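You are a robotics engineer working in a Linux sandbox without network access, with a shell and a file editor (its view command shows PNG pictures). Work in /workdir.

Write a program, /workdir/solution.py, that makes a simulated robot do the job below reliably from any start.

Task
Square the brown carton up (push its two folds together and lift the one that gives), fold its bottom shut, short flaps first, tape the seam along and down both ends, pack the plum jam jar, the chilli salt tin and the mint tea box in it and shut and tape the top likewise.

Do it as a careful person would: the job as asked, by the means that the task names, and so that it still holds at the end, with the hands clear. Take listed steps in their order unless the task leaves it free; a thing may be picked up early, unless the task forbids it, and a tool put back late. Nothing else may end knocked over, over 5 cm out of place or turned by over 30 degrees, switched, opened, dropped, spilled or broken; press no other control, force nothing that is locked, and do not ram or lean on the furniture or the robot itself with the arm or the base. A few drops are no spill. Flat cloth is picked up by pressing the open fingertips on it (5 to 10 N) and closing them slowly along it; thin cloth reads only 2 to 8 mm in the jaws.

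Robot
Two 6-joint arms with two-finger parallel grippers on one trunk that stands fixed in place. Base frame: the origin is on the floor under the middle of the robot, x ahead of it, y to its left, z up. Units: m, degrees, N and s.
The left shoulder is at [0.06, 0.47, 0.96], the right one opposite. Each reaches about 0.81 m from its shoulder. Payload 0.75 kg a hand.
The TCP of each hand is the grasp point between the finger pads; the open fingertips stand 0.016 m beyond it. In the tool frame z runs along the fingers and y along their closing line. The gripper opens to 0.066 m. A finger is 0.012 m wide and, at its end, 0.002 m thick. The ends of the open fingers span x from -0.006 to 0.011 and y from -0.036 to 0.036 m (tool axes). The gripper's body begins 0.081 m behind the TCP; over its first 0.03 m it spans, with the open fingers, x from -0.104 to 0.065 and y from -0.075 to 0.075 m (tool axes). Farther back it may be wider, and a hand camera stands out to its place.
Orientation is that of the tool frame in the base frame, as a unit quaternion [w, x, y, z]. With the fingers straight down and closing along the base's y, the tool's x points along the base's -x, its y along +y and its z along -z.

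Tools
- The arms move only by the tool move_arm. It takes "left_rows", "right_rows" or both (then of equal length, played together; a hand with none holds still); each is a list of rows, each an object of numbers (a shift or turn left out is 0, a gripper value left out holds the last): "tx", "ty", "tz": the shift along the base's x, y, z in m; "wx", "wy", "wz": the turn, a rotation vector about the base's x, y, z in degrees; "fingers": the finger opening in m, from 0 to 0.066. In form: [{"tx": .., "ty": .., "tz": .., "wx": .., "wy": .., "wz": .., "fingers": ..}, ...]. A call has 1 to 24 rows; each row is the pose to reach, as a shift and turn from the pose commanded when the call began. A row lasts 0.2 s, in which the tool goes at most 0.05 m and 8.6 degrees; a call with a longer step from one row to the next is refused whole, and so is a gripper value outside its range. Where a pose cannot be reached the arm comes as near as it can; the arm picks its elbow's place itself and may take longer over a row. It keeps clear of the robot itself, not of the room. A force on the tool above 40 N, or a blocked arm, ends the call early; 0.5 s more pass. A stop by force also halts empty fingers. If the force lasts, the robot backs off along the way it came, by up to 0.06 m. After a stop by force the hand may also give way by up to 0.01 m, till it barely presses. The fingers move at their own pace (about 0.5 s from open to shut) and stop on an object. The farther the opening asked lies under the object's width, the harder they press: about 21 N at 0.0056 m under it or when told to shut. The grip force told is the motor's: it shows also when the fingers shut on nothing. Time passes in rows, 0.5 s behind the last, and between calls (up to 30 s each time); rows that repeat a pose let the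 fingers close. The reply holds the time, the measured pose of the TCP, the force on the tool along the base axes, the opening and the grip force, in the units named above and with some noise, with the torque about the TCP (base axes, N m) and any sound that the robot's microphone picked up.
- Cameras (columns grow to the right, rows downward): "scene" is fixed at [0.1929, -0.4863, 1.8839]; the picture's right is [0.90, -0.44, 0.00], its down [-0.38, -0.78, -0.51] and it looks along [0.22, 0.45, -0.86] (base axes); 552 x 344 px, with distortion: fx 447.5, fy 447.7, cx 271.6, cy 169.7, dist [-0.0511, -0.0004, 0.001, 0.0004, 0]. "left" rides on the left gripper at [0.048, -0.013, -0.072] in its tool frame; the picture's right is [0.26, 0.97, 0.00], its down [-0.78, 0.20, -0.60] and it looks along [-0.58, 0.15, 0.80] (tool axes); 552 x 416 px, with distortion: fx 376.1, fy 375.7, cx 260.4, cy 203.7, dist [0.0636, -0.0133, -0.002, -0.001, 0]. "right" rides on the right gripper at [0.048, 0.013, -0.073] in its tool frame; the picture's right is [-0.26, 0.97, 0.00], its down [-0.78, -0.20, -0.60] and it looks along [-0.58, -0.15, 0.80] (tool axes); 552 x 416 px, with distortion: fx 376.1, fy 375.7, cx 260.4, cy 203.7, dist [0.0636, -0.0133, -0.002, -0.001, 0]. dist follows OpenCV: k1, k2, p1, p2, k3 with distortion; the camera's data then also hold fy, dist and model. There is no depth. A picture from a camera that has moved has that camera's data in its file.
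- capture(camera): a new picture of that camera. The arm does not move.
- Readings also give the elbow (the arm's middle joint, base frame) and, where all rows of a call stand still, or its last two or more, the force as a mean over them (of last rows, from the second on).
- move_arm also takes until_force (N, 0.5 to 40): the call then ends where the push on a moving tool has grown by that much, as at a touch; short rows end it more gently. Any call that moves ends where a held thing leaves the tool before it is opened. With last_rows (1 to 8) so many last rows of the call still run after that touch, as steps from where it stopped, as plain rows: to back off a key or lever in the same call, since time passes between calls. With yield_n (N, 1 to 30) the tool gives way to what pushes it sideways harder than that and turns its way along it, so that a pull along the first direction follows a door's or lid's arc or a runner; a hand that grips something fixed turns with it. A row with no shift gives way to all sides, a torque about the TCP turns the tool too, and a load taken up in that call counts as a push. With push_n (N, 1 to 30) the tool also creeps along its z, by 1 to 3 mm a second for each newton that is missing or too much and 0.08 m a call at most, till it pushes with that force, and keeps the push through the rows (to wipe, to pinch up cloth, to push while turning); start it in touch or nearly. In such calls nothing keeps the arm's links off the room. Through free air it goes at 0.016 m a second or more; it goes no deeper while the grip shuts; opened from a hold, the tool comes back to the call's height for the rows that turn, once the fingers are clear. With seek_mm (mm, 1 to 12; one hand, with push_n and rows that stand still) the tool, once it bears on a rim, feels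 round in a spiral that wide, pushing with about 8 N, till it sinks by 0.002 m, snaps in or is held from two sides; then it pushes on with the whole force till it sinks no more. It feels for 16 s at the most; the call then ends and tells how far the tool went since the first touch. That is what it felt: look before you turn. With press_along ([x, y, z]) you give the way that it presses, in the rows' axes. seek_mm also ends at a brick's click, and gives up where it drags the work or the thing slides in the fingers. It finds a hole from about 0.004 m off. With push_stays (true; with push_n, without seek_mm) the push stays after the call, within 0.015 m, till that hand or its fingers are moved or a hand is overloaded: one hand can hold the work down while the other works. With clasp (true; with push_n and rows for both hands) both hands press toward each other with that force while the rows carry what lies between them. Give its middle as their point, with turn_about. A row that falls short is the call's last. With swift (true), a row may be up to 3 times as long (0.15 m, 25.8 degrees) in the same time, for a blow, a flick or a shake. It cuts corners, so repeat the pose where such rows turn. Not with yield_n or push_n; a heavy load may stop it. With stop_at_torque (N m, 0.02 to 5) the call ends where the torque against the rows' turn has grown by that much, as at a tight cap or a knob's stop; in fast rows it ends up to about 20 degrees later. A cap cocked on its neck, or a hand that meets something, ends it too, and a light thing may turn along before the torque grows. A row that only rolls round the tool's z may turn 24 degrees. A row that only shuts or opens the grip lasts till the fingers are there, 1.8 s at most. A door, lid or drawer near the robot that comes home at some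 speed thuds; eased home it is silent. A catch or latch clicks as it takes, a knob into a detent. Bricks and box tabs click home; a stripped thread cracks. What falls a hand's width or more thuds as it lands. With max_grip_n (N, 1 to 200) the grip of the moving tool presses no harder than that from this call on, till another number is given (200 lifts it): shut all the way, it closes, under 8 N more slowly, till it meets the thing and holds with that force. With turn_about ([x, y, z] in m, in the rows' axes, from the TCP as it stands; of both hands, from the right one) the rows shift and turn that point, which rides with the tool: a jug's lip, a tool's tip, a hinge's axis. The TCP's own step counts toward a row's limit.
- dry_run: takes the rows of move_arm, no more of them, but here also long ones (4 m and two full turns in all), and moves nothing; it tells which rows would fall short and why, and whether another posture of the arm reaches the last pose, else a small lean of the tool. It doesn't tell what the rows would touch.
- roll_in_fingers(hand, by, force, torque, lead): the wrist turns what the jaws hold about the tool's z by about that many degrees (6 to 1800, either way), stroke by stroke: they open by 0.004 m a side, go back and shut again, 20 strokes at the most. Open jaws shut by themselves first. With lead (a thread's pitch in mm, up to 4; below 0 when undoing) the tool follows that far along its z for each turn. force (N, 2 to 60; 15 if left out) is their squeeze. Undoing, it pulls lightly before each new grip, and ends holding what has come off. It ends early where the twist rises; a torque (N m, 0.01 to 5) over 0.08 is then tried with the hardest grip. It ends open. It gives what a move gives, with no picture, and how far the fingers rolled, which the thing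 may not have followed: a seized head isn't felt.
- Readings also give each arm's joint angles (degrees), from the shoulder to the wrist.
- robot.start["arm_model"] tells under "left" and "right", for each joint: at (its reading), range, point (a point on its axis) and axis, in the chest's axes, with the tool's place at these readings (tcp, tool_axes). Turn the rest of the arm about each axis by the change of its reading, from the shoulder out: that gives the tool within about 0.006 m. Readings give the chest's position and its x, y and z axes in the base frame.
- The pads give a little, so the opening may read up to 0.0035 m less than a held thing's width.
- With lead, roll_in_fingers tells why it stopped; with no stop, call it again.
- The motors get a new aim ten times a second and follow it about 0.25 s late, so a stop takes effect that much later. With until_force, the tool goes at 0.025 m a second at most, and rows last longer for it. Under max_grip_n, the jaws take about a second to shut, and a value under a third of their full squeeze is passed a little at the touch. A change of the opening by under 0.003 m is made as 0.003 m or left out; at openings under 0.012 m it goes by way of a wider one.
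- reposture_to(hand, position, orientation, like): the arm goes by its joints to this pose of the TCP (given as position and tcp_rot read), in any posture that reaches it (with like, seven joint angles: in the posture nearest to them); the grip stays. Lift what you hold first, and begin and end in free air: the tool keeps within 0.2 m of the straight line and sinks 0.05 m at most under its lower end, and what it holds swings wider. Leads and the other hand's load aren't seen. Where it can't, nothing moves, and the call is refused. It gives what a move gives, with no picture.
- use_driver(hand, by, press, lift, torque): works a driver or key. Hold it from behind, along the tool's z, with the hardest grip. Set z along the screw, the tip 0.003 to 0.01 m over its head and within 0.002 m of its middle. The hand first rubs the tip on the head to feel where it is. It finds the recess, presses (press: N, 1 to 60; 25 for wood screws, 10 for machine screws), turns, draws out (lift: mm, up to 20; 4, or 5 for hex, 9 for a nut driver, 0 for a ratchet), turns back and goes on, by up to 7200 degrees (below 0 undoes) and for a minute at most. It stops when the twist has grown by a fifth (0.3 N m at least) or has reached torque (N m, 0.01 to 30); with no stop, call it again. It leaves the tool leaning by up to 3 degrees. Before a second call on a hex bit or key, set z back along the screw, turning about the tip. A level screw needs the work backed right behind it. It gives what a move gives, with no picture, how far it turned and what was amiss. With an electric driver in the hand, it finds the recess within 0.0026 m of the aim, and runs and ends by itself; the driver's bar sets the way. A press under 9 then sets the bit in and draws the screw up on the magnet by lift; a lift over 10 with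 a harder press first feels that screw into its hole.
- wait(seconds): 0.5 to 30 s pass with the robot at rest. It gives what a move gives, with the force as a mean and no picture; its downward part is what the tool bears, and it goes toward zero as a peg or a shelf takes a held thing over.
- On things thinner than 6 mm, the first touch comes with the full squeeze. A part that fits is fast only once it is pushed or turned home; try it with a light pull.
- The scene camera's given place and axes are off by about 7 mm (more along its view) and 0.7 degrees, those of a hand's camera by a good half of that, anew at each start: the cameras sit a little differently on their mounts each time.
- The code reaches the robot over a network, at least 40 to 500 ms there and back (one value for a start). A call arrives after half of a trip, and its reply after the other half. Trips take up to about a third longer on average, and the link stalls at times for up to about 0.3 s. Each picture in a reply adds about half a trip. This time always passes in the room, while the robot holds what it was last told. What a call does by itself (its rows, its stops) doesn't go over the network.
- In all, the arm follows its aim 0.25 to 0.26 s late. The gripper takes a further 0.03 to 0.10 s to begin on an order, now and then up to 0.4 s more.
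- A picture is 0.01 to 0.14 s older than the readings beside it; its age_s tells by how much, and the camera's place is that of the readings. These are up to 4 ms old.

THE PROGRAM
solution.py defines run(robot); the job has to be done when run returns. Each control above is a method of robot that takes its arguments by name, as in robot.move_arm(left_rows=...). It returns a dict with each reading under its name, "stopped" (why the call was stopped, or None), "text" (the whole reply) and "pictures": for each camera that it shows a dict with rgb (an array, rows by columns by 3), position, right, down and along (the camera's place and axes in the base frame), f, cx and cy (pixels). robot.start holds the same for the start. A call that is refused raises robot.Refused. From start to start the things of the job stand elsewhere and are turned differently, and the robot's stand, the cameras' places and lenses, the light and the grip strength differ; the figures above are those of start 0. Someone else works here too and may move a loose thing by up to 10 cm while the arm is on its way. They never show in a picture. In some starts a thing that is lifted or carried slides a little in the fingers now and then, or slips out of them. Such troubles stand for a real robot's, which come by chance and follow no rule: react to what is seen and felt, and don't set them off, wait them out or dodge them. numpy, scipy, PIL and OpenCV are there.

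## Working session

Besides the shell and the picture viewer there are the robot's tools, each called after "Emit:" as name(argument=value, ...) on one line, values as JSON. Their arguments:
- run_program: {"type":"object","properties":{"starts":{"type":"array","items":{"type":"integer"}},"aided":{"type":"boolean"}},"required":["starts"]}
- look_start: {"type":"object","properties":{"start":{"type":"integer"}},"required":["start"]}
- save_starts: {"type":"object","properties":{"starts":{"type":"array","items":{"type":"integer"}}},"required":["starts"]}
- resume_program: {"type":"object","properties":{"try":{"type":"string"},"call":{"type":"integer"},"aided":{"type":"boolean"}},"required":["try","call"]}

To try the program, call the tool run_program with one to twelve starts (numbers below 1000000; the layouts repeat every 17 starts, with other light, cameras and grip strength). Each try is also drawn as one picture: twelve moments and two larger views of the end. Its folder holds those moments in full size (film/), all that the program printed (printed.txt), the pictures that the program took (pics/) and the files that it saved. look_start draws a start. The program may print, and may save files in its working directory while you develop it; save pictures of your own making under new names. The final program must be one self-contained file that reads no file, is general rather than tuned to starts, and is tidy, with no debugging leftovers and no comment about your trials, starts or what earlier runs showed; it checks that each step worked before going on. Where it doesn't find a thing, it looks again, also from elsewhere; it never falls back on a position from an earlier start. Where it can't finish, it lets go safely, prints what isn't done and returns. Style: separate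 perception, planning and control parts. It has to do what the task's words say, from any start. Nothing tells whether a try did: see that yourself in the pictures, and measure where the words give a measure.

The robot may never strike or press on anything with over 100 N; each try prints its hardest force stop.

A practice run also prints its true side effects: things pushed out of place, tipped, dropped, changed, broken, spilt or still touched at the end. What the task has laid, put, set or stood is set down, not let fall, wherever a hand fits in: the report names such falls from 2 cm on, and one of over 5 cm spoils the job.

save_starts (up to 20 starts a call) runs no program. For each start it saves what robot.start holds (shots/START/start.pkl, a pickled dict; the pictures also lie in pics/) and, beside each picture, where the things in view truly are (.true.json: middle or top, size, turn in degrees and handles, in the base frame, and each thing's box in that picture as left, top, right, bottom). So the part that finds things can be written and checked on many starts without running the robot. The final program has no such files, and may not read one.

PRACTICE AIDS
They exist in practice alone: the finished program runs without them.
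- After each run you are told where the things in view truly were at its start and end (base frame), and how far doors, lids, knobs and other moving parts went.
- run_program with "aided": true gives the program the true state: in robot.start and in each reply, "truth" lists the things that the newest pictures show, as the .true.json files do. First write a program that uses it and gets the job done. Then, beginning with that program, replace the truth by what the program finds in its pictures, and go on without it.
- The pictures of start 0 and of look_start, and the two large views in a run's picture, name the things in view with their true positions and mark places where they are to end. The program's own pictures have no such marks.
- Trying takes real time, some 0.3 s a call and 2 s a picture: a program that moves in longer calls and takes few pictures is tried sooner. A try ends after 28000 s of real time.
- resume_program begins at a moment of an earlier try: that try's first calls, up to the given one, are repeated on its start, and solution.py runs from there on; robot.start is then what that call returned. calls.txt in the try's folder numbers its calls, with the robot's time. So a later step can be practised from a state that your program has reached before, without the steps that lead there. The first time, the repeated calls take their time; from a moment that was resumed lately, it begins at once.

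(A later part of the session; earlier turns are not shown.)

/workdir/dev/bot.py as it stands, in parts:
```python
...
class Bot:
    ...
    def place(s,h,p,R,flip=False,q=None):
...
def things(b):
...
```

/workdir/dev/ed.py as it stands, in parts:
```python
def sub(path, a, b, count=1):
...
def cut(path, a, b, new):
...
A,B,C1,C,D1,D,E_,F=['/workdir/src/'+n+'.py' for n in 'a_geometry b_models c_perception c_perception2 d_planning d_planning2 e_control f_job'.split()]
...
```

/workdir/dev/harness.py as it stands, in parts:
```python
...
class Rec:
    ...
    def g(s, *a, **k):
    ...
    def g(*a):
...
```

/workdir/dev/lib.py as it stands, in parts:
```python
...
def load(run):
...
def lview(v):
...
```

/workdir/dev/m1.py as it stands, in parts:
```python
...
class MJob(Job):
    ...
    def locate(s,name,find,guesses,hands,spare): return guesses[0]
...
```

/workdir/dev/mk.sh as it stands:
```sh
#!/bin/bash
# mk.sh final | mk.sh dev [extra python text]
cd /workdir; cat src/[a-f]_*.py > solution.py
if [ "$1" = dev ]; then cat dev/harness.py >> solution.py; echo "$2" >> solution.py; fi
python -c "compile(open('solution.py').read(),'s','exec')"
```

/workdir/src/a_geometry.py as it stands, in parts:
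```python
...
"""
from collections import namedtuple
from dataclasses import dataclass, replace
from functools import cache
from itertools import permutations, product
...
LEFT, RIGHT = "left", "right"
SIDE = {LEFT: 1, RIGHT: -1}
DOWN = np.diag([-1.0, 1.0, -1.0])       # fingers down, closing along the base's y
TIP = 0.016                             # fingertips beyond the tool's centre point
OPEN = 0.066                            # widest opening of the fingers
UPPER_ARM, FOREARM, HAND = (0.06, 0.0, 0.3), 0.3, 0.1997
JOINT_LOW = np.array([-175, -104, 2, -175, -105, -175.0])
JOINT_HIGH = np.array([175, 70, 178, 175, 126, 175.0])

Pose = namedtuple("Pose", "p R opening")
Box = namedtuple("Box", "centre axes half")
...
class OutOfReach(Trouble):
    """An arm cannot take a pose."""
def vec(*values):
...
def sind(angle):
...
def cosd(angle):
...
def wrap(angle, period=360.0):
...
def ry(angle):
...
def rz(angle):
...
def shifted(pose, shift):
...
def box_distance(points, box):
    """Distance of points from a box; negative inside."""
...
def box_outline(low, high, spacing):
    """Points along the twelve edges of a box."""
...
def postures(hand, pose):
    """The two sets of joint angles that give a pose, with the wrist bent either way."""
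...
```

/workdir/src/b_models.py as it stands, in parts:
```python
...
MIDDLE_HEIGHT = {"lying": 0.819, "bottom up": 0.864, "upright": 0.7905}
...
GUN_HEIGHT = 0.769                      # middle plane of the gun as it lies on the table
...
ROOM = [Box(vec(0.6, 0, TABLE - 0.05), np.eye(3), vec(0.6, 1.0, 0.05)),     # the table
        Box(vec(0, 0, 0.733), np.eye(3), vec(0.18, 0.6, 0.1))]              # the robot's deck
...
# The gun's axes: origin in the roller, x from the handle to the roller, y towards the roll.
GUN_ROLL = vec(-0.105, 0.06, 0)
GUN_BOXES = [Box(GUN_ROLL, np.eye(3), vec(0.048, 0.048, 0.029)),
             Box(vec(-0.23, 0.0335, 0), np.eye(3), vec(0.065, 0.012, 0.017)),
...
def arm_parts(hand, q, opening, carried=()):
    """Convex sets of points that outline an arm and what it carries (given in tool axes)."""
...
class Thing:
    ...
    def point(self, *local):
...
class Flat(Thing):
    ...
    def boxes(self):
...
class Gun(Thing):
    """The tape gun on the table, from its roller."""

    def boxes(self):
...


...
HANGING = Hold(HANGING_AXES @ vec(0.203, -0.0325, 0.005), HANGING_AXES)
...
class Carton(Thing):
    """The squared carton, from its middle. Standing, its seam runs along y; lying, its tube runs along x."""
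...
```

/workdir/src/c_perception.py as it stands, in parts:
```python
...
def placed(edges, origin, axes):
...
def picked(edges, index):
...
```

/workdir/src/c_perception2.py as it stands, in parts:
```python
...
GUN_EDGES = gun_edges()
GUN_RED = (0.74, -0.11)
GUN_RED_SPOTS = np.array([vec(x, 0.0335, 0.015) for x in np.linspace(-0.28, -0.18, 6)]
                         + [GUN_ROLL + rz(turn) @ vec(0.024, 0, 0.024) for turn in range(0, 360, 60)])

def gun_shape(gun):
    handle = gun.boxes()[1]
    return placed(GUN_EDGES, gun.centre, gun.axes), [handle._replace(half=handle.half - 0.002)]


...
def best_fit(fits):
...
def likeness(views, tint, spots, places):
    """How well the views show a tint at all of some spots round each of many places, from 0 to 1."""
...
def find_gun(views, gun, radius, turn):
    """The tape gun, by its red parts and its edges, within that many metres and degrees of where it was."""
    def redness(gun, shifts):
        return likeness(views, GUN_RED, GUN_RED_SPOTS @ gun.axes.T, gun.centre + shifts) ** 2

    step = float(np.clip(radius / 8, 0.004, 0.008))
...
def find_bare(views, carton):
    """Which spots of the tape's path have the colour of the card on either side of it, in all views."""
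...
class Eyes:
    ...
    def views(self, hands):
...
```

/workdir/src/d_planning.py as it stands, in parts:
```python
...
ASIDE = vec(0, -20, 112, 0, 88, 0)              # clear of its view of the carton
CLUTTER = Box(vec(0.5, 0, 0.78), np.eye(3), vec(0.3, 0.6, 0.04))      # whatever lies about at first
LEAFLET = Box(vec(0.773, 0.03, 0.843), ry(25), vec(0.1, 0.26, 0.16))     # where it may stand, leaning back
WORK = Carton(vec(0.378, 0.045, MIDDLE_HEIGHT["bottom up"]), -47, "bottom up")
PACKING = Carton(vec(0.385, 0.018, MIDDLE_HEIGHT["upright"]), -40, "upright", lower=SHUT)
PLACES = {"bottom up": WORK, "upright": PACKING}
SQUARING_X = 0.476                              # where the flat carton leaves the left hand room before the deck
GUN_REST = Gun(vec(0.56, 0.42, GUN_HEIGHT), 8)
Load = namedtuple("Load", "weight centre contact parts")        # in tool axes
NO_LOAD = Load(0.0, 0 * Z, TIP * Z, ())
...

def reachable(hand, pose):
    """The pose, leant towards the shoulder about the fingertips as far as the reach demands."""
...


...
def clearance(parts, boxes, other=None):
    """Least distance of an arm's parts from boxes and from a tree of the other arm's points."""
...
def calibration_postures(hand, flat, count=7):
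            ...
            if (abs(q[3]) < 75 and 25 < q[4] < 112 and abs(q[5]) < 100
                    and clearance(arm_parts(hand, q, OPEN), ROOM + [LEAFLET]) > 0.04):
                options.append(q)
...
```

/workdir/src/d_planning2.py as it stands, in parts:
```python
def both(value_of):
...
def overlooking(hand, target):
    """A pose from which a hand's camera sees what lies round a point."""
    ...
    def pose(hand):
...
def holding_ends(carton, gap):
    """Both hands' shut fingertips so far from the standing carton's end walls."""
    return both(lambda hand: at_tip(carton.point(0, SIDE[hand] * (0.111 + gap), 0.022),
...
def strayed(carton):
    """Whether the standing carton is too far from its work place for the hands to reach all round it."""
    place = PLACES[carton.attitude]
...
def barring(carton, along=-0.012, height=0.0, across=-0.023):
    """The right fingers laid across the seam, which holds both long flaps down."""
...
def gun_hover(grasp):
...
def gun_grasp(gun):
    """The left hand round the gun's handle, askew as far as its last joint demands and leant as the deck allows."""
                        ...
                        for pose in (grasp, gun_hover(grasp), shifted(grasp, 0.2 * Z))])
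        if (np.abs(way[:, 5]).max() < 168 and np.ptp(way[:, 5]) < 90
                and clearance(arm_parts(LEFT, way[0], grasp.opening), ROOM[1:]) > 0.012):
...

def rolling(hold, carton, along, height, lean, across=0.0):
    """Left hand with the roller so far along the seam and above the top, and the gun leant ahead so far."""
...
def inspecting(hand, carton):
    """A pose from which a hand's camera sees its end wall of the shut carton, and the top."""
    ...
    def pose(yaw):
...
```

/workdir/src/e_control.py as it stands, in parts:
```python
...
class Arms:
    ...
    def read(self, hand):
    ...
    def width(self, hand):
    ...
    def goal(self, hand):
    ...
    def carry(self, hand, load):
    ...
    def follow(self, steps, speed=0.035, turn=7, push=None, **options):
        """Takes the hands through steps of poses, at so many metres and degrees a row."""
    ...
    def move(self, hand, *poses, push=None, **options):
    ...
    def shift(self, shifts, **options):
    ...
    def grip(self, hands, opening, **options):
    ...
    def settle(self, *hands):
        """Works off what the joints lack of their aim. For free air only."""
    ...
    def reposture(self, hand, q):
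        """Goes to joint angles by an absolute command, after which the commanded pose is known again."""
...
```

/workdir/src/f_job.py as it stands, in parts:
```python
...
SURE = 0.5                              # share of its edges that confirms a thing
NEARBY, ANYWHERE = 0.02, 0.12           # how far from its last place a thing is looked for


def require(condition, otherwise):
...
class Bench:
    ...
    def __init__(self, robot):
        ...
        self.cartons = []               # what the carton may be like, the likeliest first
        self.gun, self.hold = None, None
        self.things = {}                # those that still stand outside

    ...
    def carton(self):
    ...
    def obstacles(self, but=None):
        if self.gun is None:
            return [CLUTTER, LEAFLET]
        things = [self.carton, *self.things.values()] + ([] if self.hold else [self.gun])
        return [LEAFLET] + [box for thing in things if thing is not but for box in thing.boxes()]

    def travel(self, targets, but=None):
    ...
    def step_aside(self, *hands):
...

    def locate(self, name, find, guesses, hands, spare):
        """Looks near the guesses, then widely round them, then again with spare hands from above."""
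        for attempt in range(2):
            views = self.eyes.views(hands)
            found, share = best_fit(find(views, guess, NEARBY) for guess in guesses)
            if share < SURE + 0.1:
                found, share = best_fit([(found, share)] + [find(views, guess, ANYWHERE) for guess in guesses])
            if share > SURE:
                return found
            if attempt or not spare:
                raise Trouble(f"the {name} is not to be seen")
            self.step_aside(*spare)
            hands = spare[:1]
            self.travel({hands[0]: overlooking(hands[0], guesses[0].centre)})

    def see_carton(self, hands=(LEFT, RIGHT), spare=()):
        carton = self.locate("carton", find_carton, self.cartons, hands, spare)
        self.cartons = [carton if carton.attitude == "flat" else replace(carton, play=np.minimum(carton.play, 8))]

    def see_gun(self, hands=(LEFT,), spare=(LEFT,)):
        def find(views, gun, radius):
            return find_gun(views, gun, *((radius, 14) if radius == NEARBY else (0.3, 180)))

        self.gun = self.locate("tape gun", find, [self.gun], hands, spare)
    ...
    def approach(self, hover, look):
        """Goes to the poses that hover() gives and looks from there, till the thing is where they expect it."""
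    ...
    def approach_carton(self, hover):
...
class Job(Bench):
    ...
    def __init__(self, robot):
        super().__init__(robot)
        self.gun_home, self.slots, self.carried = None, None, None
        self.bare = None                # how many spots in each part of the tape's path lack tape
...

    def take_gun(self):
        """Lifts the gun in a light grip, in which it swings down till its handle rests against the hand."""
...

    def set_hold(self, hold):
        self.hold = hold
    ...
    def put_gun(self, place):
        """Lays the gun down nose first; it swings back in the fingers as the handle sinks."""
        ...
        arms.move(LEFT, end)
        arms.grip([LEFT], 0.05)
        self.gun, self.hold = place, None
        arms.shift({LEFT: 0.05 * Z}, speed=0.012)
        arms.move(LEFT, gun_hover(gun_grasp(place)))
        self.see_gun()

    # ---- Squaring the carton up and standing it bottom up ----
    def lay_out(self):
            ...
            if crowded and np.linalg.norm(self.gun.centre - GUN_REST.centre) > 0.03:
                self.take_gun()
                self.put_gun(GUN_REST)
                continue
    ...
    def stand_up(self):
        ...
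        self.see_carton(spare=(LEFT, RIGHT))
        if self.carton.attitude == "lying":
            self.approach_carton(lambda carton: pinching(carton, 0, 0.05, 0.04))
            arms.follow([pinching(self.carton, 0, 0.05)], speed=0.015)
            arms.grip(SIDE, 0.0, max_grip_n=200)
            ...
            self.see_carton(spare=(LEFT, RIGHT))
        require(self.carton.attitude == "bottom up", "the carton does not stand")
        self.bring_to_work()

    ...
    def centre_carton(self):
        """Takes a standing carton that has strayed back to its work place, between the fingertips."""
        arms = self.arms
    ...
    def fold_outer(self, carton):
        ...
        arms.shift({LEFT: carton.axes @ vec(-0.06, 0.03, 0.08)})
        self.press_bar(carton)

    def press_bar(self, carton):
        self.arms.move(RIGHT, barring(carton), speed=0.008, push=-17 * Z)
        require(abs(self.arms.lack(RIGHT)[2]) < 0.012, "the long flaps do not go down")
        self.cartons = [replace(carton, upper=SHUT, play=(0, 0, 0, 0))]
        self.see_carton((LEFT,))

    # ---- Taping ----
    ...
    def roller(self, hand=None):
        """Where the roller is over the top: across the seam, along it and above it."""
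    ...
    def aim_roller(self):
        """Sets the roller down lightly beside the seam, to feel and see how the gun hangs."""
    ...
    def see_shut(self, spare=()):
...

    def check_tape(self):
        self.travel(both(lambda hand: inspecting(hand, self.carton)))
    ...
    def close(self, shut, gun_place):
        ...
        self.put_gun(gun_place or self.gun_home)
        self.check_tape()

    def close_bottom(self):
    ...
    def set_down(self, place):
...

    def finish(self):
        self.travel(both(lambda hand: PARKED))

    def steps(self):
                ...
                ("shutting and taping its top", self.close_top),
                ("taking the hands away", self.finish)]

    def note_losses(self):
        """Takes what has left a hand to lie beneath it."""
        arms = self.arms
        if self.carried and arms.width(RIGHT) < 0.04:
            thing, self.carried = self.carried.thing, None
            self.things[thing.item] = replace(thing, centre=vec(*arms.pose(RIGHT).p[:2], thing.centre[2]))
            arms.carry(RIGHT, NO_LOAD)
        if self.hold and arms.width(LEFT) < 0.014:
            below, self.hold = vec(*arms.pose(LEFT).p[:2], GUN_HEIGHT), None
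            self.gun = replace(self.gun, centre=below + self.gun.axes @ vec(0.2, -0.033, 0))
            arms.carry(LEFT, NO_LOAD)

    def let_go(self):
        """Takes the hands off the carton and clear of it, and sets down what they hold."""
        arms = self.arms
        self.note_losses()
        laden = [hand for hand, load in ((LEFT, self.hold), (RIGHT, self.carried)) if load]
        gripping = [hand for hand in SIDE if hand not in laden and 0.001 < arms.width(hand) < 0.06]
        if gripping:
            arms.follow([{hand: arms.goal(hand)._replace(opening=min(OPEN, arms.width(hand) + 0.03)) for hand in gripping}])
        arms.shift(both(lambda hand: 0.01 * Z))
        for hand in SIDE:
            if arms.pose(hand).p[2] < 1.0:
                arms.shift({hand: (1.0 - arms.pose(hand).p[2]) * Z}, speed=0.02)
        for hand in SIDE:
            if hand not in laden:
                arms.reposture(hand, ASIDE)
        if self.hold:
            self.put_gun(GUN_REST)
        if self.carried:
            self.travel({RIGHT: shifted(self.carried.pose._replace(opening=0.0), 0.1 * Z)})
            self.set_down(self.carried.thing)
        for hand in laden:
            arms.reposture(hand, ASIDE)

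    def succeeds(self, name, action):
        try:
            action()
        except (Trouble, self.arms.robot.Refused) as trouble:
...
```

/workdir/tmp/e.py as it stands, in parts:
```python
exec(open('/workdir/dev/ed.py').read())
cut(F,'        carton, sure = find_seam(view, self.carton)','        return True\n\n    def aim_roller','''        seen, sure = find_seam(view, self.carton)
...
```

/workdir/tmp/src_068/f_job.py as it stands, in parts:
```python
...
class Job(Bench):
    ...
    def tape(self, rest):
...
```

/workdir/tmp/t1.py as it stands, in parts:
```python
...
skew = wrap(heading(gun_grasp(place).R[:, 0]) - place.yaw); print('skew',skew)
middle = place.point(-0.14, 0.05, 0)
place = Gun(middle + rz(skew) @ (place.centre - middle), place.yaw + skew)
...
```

View /workdir/tmp/m.png

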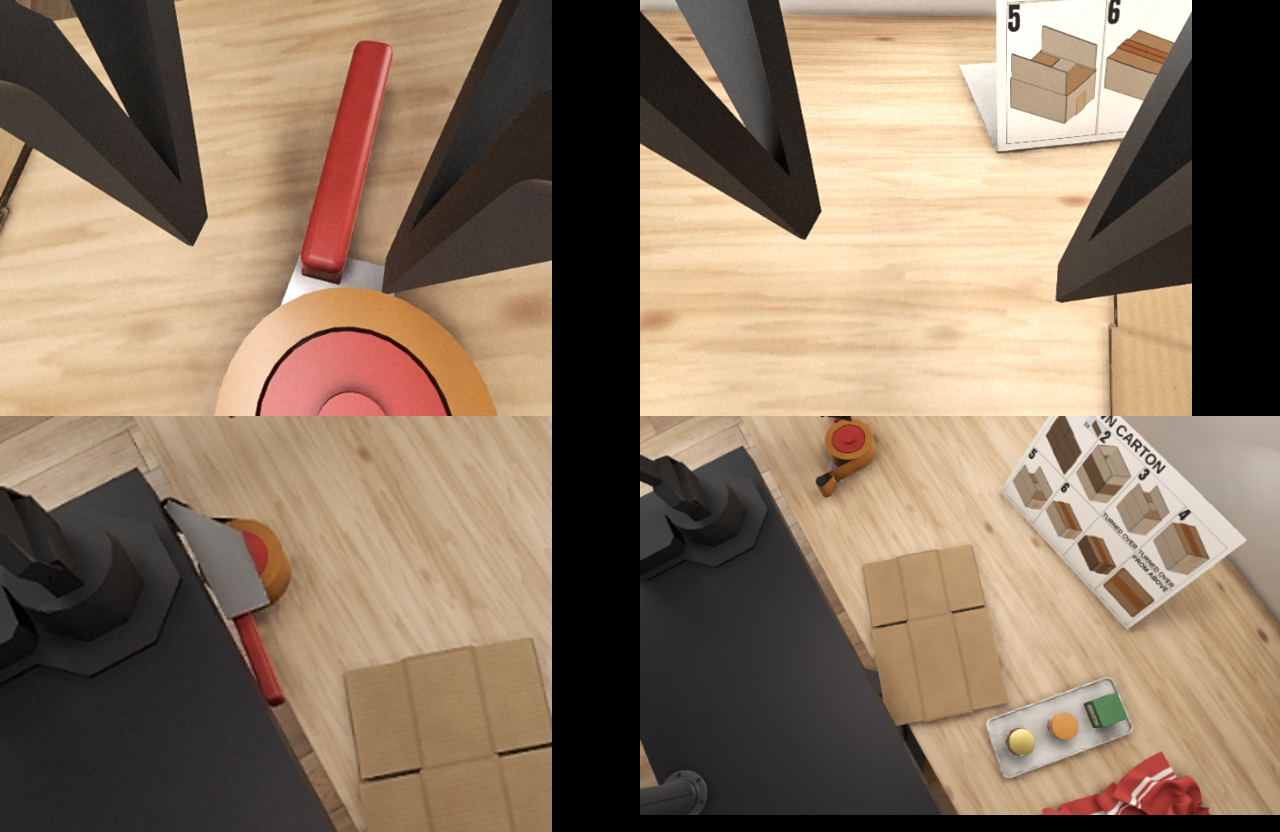

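```bash
cd /workdir && cat dev/ed.py; cat > tmp/e1.py <<'E'
exec(open('dev/ed.py').read())
sub(A,'''JOINT_LOW = np.array([-175, -104, 2, -175, -105, -175.0])
JOINT_HIGH = np.array([175, 70, 178, 175, 126, 175.0])''','''JOINT_LOW = np.array([-170, -102, 4, -170, -102, -169.0])       # short of the stops by the readings' errors
JOINT_HIGH = np.array([170, 70, 176, 170, 124, 169.0])''')
sub(A,'from collections import namedtuple\n','from collections import namedtuple\nfrom contextlib import suppress\n')
sub(D1,'''LEAFLET = Box(vec(0.773, 0.03, 0.843), ry(25), vec(0.1, 0.26, 0.16))     # where it may stand, leaning back
''','')
sub(D1,'''PLACES = {"bottom up": WORK, "upright": PACKING}''','''PLACES = {"lying": Carton(vec(0.485, 0.095, MIDDLE_HEIGHT["lying"]), 2), "bottom up": WORK, "upright": PACKING}''')
sub(D1,'''def reachable(hand, pose):''','''def leaflet_zone(gun=None):
    """Where the leaflet may stand, leaning back: ahead, but not where the gun was found."""
    right, left = -0.23, min(0.29, gun.centre[1] - 0.05) if gun and gun.centre[0] > 0.6 else 0.29
    return Box(vec(0.773, (left + right) / 2, 0.843), ry(25), vec(0.1, (left - right) / 2, 0.16))


def reachable(hand, pose):''')
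sub(D1,'ROOM + [LEAFLET]','ROOM + [leaflet_zone()]')
sub(D,'np.abs(way[:, 5]).max() < 168','np.abs(way[:, 5]).max() < 164')
sub(D,'''"""Both hands' shut fingertips so far from the standing carton's end walls."""''','''"""Both hands' shut fingertips so far from the carton's end walls."""''')
sub(D,'"""Whether the standing carton is too far from its work place for the hands to reach all round it."""','"""Whether the squared carton is too far from its work place for the hands to reach all round it."""')
sub(F,'self.gun, self.hold = None, None\n        self.things','self.gun, self.gun_home, self.hold = None, None, None\n        self.things')
sub(F,'self.gun_home, self.slots, self.carried = None, None, None','self.slots, self.carried = None, None')
sub(F,'return [CLUTTER, LEAFLET]','return [CLUTTER, leaflet_zone()]')
sub(F,'return [LEAFLET] + [box','return [leaflet_zone(self.gun_home)] + [box')
sub(F,'''        if self.carton.attitude == "lying":
            self.approach_carton(lambda carton: pinching''','''        if self.carton.attitude == "lying":
            self.centre_carton()
            self.approach_carton(lambda carton: pinching''')
sub(F,'"""Takes a standing carton that has strayed back to its work place, between the fingertips."""','"""Takes the squared carton to its work place between the fingertips, if it is not near enough."""')
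sub(F,'"the carton does not stand")\n        if not strayed','"the carton has fallen flat")\n        if not strayed')
sub(F,'''        self.press_bar(carton)

    def press_bar''','''        self.press_bar(carton)
        self.see_carton((LEFT,))

    def press_bar''')
sub(F,'''play=(0, 0, 0, 0))]
        self.see_carton((LEFT,))
''','''play=(0, 0, 0, 0))]
''')
cut(F,'    def check_tape(self):','        self.take_gun()\n        self.aim_roller()','''    def lacking_tape(self):
        """Looks at the carton from both ends, and names the parts of the seam that want tape."""
        self.travel(both(lambda hand: inspecting(hand, self.carton)))
        self.see_shut()
        self.bare = find_bare(self.eyes.views(SIDE), self.carton) if self.carton.taped else UNTAPED
        return [part for part, spots in self.bare.items() if spots]

    def close(self, shut, gun_place):
        """Shuts the upper flaps and tapes them, as far as that is still to do."""
        self.see_shut(spare=(LEFT, RIGHT))
        self.centre_carton()
        if self.carton.taped and not self.lacking_tape():
            return
        if self.carton.taped:
            self.approach_carton(lambda carton: {RIGHT: barring(carton, height=0.04)})
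            self.press_bar(self.carton)
        else:
            self.bare = UNTAPED
            shut()
''')
sub(F,'''        self.check_tape()
''','''        lacking = self.lacking_tape()
        require(not lacking, "tape is lacking at the " + " and the ".join(lacking))
''')
sub(F,'''NEARBY, ANYWHERE = 0.02, 0.12           # how far from its last place a thing is looked for
''','''NEARBY, ANYWHERE = 0.02, 0.12           # how far from its last place a thing is looked for
UNTAPED = {"near end": 3, "near half": 5, "far half": 5, "far end": 3}      # spots of the tape's path without tape
''')
sub(F,'''    def finish(self):
''','''    def return_gun(self):
        middle = self.gun.point(*GUN_MIDDLE) - self.gun_home.point(*GUN_MIDDLE)
        if np.linalg.norm(middle) > 0.04 or abs(wrap(self.gun.yaw - self.gun_home.yaw)) > 26:
            self.take_gun()
            self.put_gun(self.gun_home)

    def finish(self):
''')
sub(F,'''                ("taking the hands away"''','''                ("putting the tape gun back", self.return_gun),
                ("taking the hands away"''')
sub(F,'middle = place.point(-0.14, 0.05, 0)','middle = place.point(*GUN_MIDDLE)')
sub(B,'GUN_ROLL = vec(-0.105, 0.06, 0)\n','GUN_ROLL, GUN_MIDDLE = vec(-0.105, 0.06, 0), vec(-0.14, 0.05, 0)\n')
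sub(F,'''        arms.shift(both(lambda hand: 0.01 * Z))
        for hand in SIDE:
''','''        with suppress(OutOfReach):
            arms.shift(both(lambda hand: 0.01 * Z if hand in laden else -0.06 * arms.goal(hand).R[:, 2]), speed=0.012)
        for hand in SIDE:
''')
E
python tmp/e1.py; grep -n LEAFLET src/*.py dev/*.py | head; grep -h "commanded pose\|out of reach" runs/*/dev.txt | sed 's/.*!//' | cut -c1-150 | sort | uniq -c | sort -rn | head -8; cat dev/m1.py | head -70
```

```text
def sub(path, a, b, count=1):
    s=open(path).read(); assert a in s, (path, a[:60]); open(path,'w').write(s.replace(a,b,count))
def cut(path, a, b, new):
    s=open(path).read(); i=s.index(a); j=s.index(b,i); open(path,'w').write(s[:i]+new+s[j:])
A,B,C1,C,D1,D,E_,F=['/workdir/src/'+n+'.py' for n in 'a_geometry b_models c_perception c_perception2 d_planning d_planning2 e_control f_job'.split()]
H='/workdir/dev/harness.py'
dev/m1.py:31:            d['deck'+h[0]]=box_distance(P[h],ROOM[1]).min(); d['back'+h[0]]=box_distance(P[h],LEAFLET).min(); d['joint'+h[0]]=joint_margin(s.q[h])/400
      1 stopped in row 6 (right hand): the held thing left the tool; the commanded pose is now the measured one
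      1 stopped in row 18 (left hand): the held thing left the tool; the commanded pose is now the measured one
      1 stopped in row 14 (left hand): the held thing left the tool; the commanded pose is now the measured one
      1 left hand out of reach, approached as far as the arm can: row 3 (row 3: joint 6 at its end (1 is at the shoulder); short by 0.014 m and 1.0 degrees)
      1 left hand out of reach, approached as far as the arm can: row 2 (row 2: the arm would meet the robot's body; short by 0.006 m and 0.0 degrees)
      1 Trouble('a move was cut short: stopped in row 14 (left hand): the held thing left the tool; the commanded pose is now the measured one')
      1 Trouble('a move was cut short: out of reach')
      1 TROUBLE stand_up a move was cut short: out of reach
exec(open('/workdir/dev/lib.py').read()); exec(open('/workdir/dev/mock2.py').read())
import inspect, traceback
def stack(): return [f.function for f in inspect.stack(0)]
class Mock3(Mock):
    def __init__(s,n): super().__init__(n); s.held={h:0 for h in SIDE}; s.worst={}; s.job=None; s.calls=0
    def move_arm(s,**k):
        st=stack(); name=next((f for f in st[1:] if hasattr(Job,f) and f not in('travel','roll','approach','approach_carton','step_aside','__init__')),'?')+('/t' if 'travel' in st else '')
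        if 'max_grip_n' in k:
            if 'take_gun' in st: s.held[LEFT]=.021
            elif 'pick' in st: s.held[RIGHT]=.05
        n=len(k.get('left_rows') or k.get('right_rows')); assert n<=24
        o=dict(s.cmd)
        for i in range(n):
            for h in SIDE:
                if not k.get(h+'_rows'): continue
                r=k[h+'_rows'][i]
                c=Pose(o[h].p+vec(r['tx'],r['ty'],r['tz']),from_rotvec([r['wx'],r['wy'],r['wz']])@o[h].R,0); assert 0<=r['fingers']<=.066
                assert np.linalg.norm(c.p-s.cmd[h].p)<.05 and np.linalg.norm(to_rotvec(c.R@s.cmd[h].R.T))<8.6
                s.cmd[h]=c; q=nearest_posture(h,c,s.q[h])
                if r['fingers']>s.held[h]: s.held[h]=0
                s.w[h]=max(r['fingers'],s.held[h])
                if np.abs(q-s.q[h]).max()>20: print('  jump',name,h,s.q[h].round(),q.round())
                s.q[h]=q
            s.check(name)
        s.calls+=1
        r=s.rep(.2*n+.6); r['text']='heard: rip rip snap'; return r
    def check(s,name):
        j=s.job; P={h:np.concatenate(arm_parts(h,s.q[h]-sag(h,s.q[h]),s.w[h],j.arms.arm[h].load.parts)) for h in SIDE}
        d={'hands':cKDTree(P[LEFT]).query(P[RIGHT],distance_upper_bound=.05)[0].min()}
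        for h in SIDE:
            d['deck'+h[0]]=box_distance(P[h],ROOM[1]).min(); d['back'+h[0]]=box_distance(P[h],LEAFLET).min(); d['joint'+h[0]]=joint_margin(s.q[h])/400
            if j.gun is not None:
                if not j.hold and 'gun' not in name: d['gun'+h[0]]=clearance([P[h]],j.gun.boxes())
                if j.things and name[:4] not in ('pack','pick','set_'): d['things'+h[0]]=clearance([P[h]],[b for t in j.things.values() for b in t.boxes()])
                if 'gun' in name or name[:4] in ('pack','pick','set_') or 'check' in name: d['carton'+h[0]]=clearance([P[h]],j.carton.boxes())
        for k,v in d.items():
            if v<s.worst.get((name,k),.012): s.worst[name,k]=v
class MJob(Job):
    def survey(s):
        T=truths(s.n); s.travel(both(lambda h:PARKED)); s.cartons=[true_flat(T)]; s.gun=true_gun(T); ti=true_items(T); s.things={i:ti[i.name] for i in ITEMS}
    def locate(s,name,find,guesses,hands,spare): return guesses[0]
find_roller=lambda v,r,a:(r,1); find_seam=lambda v,c:(c,1); find_bare=lambda v,c:{}
_fs=find_standing; find_standing=lambda views,thing,radius:(thing,1)
Eyes.view=lambda s,name,hiding=0:None
Arms.pose=Arms.goal
if os.path.exists('/workdir/dev/m1_extra.py'): exec(open('/workdir/dev/m1_extra.py').read())
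for n in map(int,sys.argv[1:]):
    r=Mock3(n); j=MJob(r); j.n=n; r.job=j; t=time.time(); times=[]
    try:
        for name,step in j.steps(): step(); times.append(round(r.r['t']))
    except Exception as e:
        print(n,'FAIL',name,repr(e),[f'{f.name}:{f.lineno}' for f in traceback.extract_tb(e.__traceback__)][1:])
    print(n,'t',times,'calls',r.calls,'cpu %.0f'%(time.time()-t),{f'{a}:{b}':round(v*1000) for (a,b),v in r.worst.items()})
```

```bash
cd /workdir && cat > tmp/e2.py <<'E'
exec(open('dev/ed.py').read())
sub(B,'''    """The tape gun on the table, from its roller."""
''','''    """The tape gun on the table, from its roller. Upside down it is taken as its own mirror image."""
    flipped: bool = False

    @property
    def axes(self):
        return rz(self.yaw) * (1, -1 if self.flipped else 1, 1)
''')
sub(C,'''def gun_shape(gun):
    handle = gun.boxes()[1]
    return placed(GUN_EDGES, gun.centre, gun.axes), [handle._replace(half=handle.half - 0.002)]
''','''def in_sight(gun, points):
    """Which points on the gun its side plate leaves to be seen from above."""
    return (points[:, 0] < -0.165) | (points[:, 1] > 0.07) | (not gun.flipped)


def gun_shape(gun):
    edges, handle = picked(GUN_EDGES, in_sight(gun, GUN_EDGES.points)), gun.boxes()[1]
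    return placed(edges, gun.centre, gun.axes), [handle._replace(half=handle.half - 0.002)]
''')
sub(C,'''        return likeness(views, GUN_RED, GUN_RED_SPOTS @ gun.axes.T, gun.centre + shifts) ** 2
''','''        spots = GUN_RED_SPOTS[in_sight(gun, GUN_RED_SPOTS)]
        return likeness(views, GUN_RED, spots @ gun.axes.T, gun.centre + shifts) ** 2
''')
sub(D,'''def rolling(hold''','''def relaying(gun, others):
    """The left hand round the end of the fallen gun's handle, and its poses as it lays the dangling gun out."""
    def way(turn):
        R = rz(GUN_REST.yaw + turn + 180 * gun.flipped) @ DOWN
        arc = [Pose(GUN_REST.point(0.012 - 0.274 * cosd(angle), 0.0335, 0.25 * sind(angle) - 0.0025), R, 0.0)
               for angle in np.linspace(80, 0, 9)]
        return [Pose(gun.point(-0.262, 0.0335, -0.0025), rz(gun.yaw + turn) @ DOWN, 0.046), shifted(arc[0], 0.05 * Z), *arc]

    def room(poses):
        ends = [postures(LEFT, reachable(LEFT, pose))[0] for pose in (poses[0], poses[1], poses[-1])]
        return min(clearance(arm_parts(LEFT, ends[0], 0.046), ROOM[1:] + others), min(map(joint_margin, ends)) / 1000)

    poses = max(way(0), way(180), key=room)
    if room(poses) < -0.003:
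        raise OutOfReach("the left hand cannot get at the fallen tape gun")
    return poses[0], poses[1:]


DANGLING = Load(4.0, 0.12 * Z, TIP * Z, [box_outline(vec(-0.04, -0.075, 0.1), vec(0.04, 0.075, 0.275), 0.014)])


def rolling(hold''')
cut(F,'    def locate(self','    def see_carton','''    def locate(self, name, find, guesses, hands, spare):
        """Looks near the guesses and widely round them; then again, with a spare hand from several places."""
        vantages = [guesses[0].centre + shift for shift in VANTAGES if spare]
        while True:
            views = self.eyes.views(hands)
            found, share = best_fit(find(views, guess, NEARBY) for guess in guesses)
            if share < SURE + 0.1:
                found, share = best_fit([(found, share)] + [find(views, guess, ANYWHERE) for guess in guesses])
            if share > SURE:
                return found
            require(vantages, f"the {name} is not to be seen")
            if len(vantages) == len(VANTAGES):
                self.step_aside(*spare)
            hands = spare[:1]
            with suppress(OutOfReach):
                self.travel({hands[0]: overlooking(hands[0], vantages.pop(0))})

''')
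sub(F,'''UNTAPED =''','''VANTAGES = (0 * Z, -0.14 * X, 0.17 * Y, -0.17 * Y)      # where a hand looks for it, from that place
UNTAPED =''')
sub(F,'''            return find_gun(views, gun, *((radius, 14) if radius == NEARBY else (0.3, 180)))
''','''            if radius == NEARBY:
                return find_gun(views, gun, radius, 14)
            return best_fit(find_gun(views, replace(gun, flipped=side), 0.3, 180) for side in {False, self.gun_fell})
''')
sub(F,'''self.gun, self.gun_home, self.hold = None, None, None
''','''self.gun, self.gun_home, self.hold = None, None, None
        self.gun_fell = False
''')
cut(F,'    def take_gun(self):','    def set_hold','''    def grip_handle(self, grasp):
        """Takes the gun's handle in a grip so light that the gun can swing in it."""
        arms = self.arms
        arms.move(LEFT, shifted(grasp, 0.045 * Z))
        arms.settle(LEFT)
        arms.move(LEFT, grasp, speed=0.012)
        arms.settle(LEFT)
        arms.grip([LEFT], 0.0, max_grip_n=13)
        require(0.016 < arms.width(LEFT) < 0.028, "the fingers have missed the tape gun's handle")

    def release_handle(self, place):
        self.arms.grip([LEFT], 0.05)
        self.gun, self.hold = place, None
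        self.arms.shift({LEFT: 0.05 * Z}, speed=0.012)

    def take_gun(self):
        """Lifts the gun, which swings down till its handle rests against the hand."""
        arms = self.arms
        self.approach(lambda: {LEFT: gun_hover(gun_grasp(self.gun))}, self.see_gun)
        self.gun_home = self.gun_home or self.gun
        self.grip_handle(gun_grasp(self.gun))
        self.set_hold(HANGING)
        arms.shift({LEFT: 0.165 * Z}, speed=0.01)
        arms.grip([LEFT], 0.0, max_grip_n=200)
        require(arms.width(LEFT) > 0.016, "the tape gun has left the hand")

''')
sub(F,'''        arms.grip([LEFT], 0.05)
        self.gun, self.hold = place, None
        arms.shift({LEFT: 0.05 * Z}, speed=0.012)
        arms.move(LEFT, gun_hover(gun_grasp(place)))
        self.see_gun()
''','''        self.release_handle(place)
        arms.move(LEFT, gun_hover(gun_grasp(place)))
        self.see_gun()

    def recover_gun(self):
        """Lifts the fallen gun by the end of its handle till it dangles, and lays it out the right way up."""
        def overlook():
            return {LEFT: overlooking(LEFT, self.gun.point(*GUN_MIDDLE))}

        arms = self.arms
        self.see_gun(())
        self.approach(overlook, self.see_gun)
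        grasp, laying = relaying(self.gun, self.obstacles(but=self.gun))
        self.travel({LEFT: shifted(grasp, 0.1 * Z)})
        self.grip_handle(grasp)
        arms.carry(LEFT, DANGLING)
        arms.shift({LEFT: 0.3 * Z}, speed=0.015)
        self.travel({LEFT: laying[0]}, but=self.gun)
        arms.carry(LEFT, NO_LOAD._replace(weight=2.0))
        arms.move(LEFT, *laying, speed=0.012)
        arms.carry(LEFT, NO_LOAD)
        self.release_handle(GUN_REST)
        self.approach(overlook, self.see_gun)
        require(not self.gun.flipped, "the tape gun lies upside down")
        self.gun_fell = False
''')
cut(F,'    def note_losses(self):','    def succeeds','''    def note_losses(self):
        """Takes what has left a hand to lie beneath it."""
        arms = self.arms
        if self.carried and arms.width(RIGHT) < 0.04:
            thing, self.carried = self.carried.thing, None
            self.things[thing.item] = replace(thing, centre=vec(*arms.pose(RIGHT).p[:2], thing.centre[2]))
        if arms.arm[LEFT].load.weight and arms.width(LEFT) < 0.014:
            self.gun, self.hold, self.gun_fell = Gun(vec(*arms.pose(LEFT).p[:2], GUN_HEIGHT), 0), None, True

    def let_go(self):
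        """Takes the hands off the carton and clear of it, sets down what they hold and picks up a fallen gun."""
        arms = self.arms
        self.note_losses()
        laden = [hand for hand, load in ((LEFT, self.hold), (RIGHT, self.carried)) if load]
        free = [hand for hand in SIDE if hand not in laden]
        for hand in free:
            arms.carry(hand, NO_LOAD)
        gripping = [hand for hand in free if 0.001 < arms.width(hand) < 0.06]
        if gripping:
            arms.follow([{hand: arms.goal(hand)._replace(opening=min(OPEN, arms.width(hand) + 0.03)) for hand in gripping}])
        with suppress(OutOfReach):
            arms.shift(both(lambda hand: 0.01 * Z if hand in laden else -0.06 * arms.goal(hand).R[:, 2]), speed=0.012)
        for hand in SIDE:
            if arms.pose(hand).p[2] < 1.0:
                arms.shift({hand: (1.0 - arms.pose(hand).p[2]) * Z}, speed=0.02)
        for hand in free:
            arms.reposture(hand, ASIDE)
        if self.hold:
            self.put_gun(GUN_REST)
        if self.carried:
            self.travel({RIGHT: shifted(self.carried.pose._replace(opening=0.0), 0.1 * Z)})
            self.set_down(self.carried.thing)
        for hand in laden:
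            arms.reposture(hand, ASIDE)
        if self.gun_fell:
            self.recover_gun()

''')
sub('/workdir/dev/m1.py','box_distance(P[h],LEAFLET)','box_distance(P[h],leaflet_zone())')
E
python tmp/e2.py; (python dev/m1.py 5 8 > tmp/o1.txt &  python dev/m1.py 9 2 > tmp/o2.txt; wait); sleep 3; cat tmp/o1.txt tmp/o2.txt | cut -c1-900
cat > tmp/t7.py <<'E'
exec(open('dev/lib.py').read())
L=load('078_start8')
for i in (23,24,28):
    v=lview(L[i]); t=time.time()
    print([ (g.centre,round(g.yaw),g.point(*GUN_MIDDLE),round(s,2)) for g,s in (find_gun([v],Gun(vec(.376,.43,GUN_HEIGHT),0,f),.3,180) for f in (False,True))],time.time()-t)
for i in (21,):
    v=[lview(L[i]),lview(L[i+1])]; t=time.time()
    print([ (g.centre,round(g.yaw),g.point(*GUN_MIDDLE),round(s,2)) for g,s in (find_gun(v,Gun(vec(.376,.43,GUN_HEIGHT),0,f),.3,180) for f in (False,True))],time.time()-t)
E
python tmp/t7.py
```

```text
  jump grip_handle left [  12.   13.  143.  -45.    6. -122.] [  12.   16.  143.  -65.    5. -102.]
5 t [5, 67, 119, 259, 298, 331, 350, 370, 390, 540, 540, 544] calls 280 cpu 15 {'lay_out:jointr': 5, 'feel_table:thingsr': 9, 'take_gun/t:cartonr': -2, 'grip_handle:gunl': -5, 'take_gun:cartonr': -2, 'lay:hands': 2, 'tape_near_end:hands': 3, 'tape_seam:hands': 9, 'release_handle:gunl': 10, 'turn_over:jointl': 7, 'turn_over:deckr': 5, 'set_down:cartonr': -1, 'shut_top:hands': 12}
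8 t [4, 103, 155, 295, 334, 367, 386, 406, 427, 579, 579, 584] calls 297 cpu 17 {'grip_handle:gunl': -2, 'release_handle:gunl': 10, 'lay_out:jointr': 3, 'take_gun/t:cartonr': -2, 'take_gun:cartonr': -2, 'lay:hands': 2, 'tape_near_end:hands': 3, 'tape_seam:hands': 9, 'turn_over:jointl': 7, 'turn_over:deckr': 5, 'set_down:cartonr': -1, 'shut_top:hands': 12}
9 t [4, 63, 91, 231, 270, 302, 323, 343, 363, 513, 513, 517] calls 266 cpu 14 {'take_gun/t:cartonr': -2, 'grip_handle:gunl': -1, 'take_gun:cartonr': -2, 'take_gun:backl': 6, 'lay:hands': 2, 'tape_near_end:hands': 3, 'tape_seam:hands': 9, 'release_handle:gunl': 10, 'turn_over:jointl': 7, 'turn_over:deckr': 5, 'set_down:cartonr': -2, 'shut_top:hands': 12, 'put_gun:backl': 7}
2 t [5, 65, 117, 256, 295, 327, 347, 369, 391, 540, 540, 545] calls 279 cpu 16 {'lay_out:jointr': 8, 'feel_table:thingsr': 8, 'take_gun/t:cartonr': -2, 'grip_handle:gunl': -2, 'take_gun:cartonr': -2, 'lay:hands': 2, 'tape_near_end:hands': 3, 'tape_seam:hands': 9, 'release_handle:gunl': 10, 'turn_over:jointl': 7, 'turn_over:deckr': 5, 'set_down:cartonr': -1, 'shut_top:hands': 12}
[(array([0.266, 0.543, 0.769]), 81, array([0.195, 0.412, 0.769]), np.float64(0.25)), (array([0.191, 0.555, 0.769]), 83, array([0.224, 0.41 , 0.769]), np.float64(0.68))] 3.6023261547088623
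[(array([0.297, 0.554, 0.769]), 74, array([0.211, 0.433, 0.769]), np.float64(0.23)), (array([0.191, 0.555, 0.769]), 83, array([0.224, 0.41 , 0.769]), np.float64(0.68))] 2.8112120628356934
[(array([0.268, 0.544, 0.769]), 81, array([0.196, 0.414, 0.769]), np.float64(0.25)), (array([0.191, 0.555, 0.769]), 83, array([0.224, 0.41 , 0.769]), np.float64(0.68))] 2.856144666671753
[(array([0.563, 0.339, 0.769]), -22, array([0.452, 0.438, 0.769]), np.float64(0.94)), (array([0.137, 0.509, 0.769]), 158, array([0.286, 0.504, 0.769]), np.float64(0.69))] 4.354108810424805
```

```bash
cd /workdir && cat > tmp/e3.py <<'E'
exec(open('dev/ed.py').read())
sub(F,'if radius == NEARBY:\n                return find_gun','if radius == NEARBY and not self.gun_fell:\n                return find_gun')
E
python tmp/e3.py; dev/mk.sh dev ""
```

```text
(no output)
```

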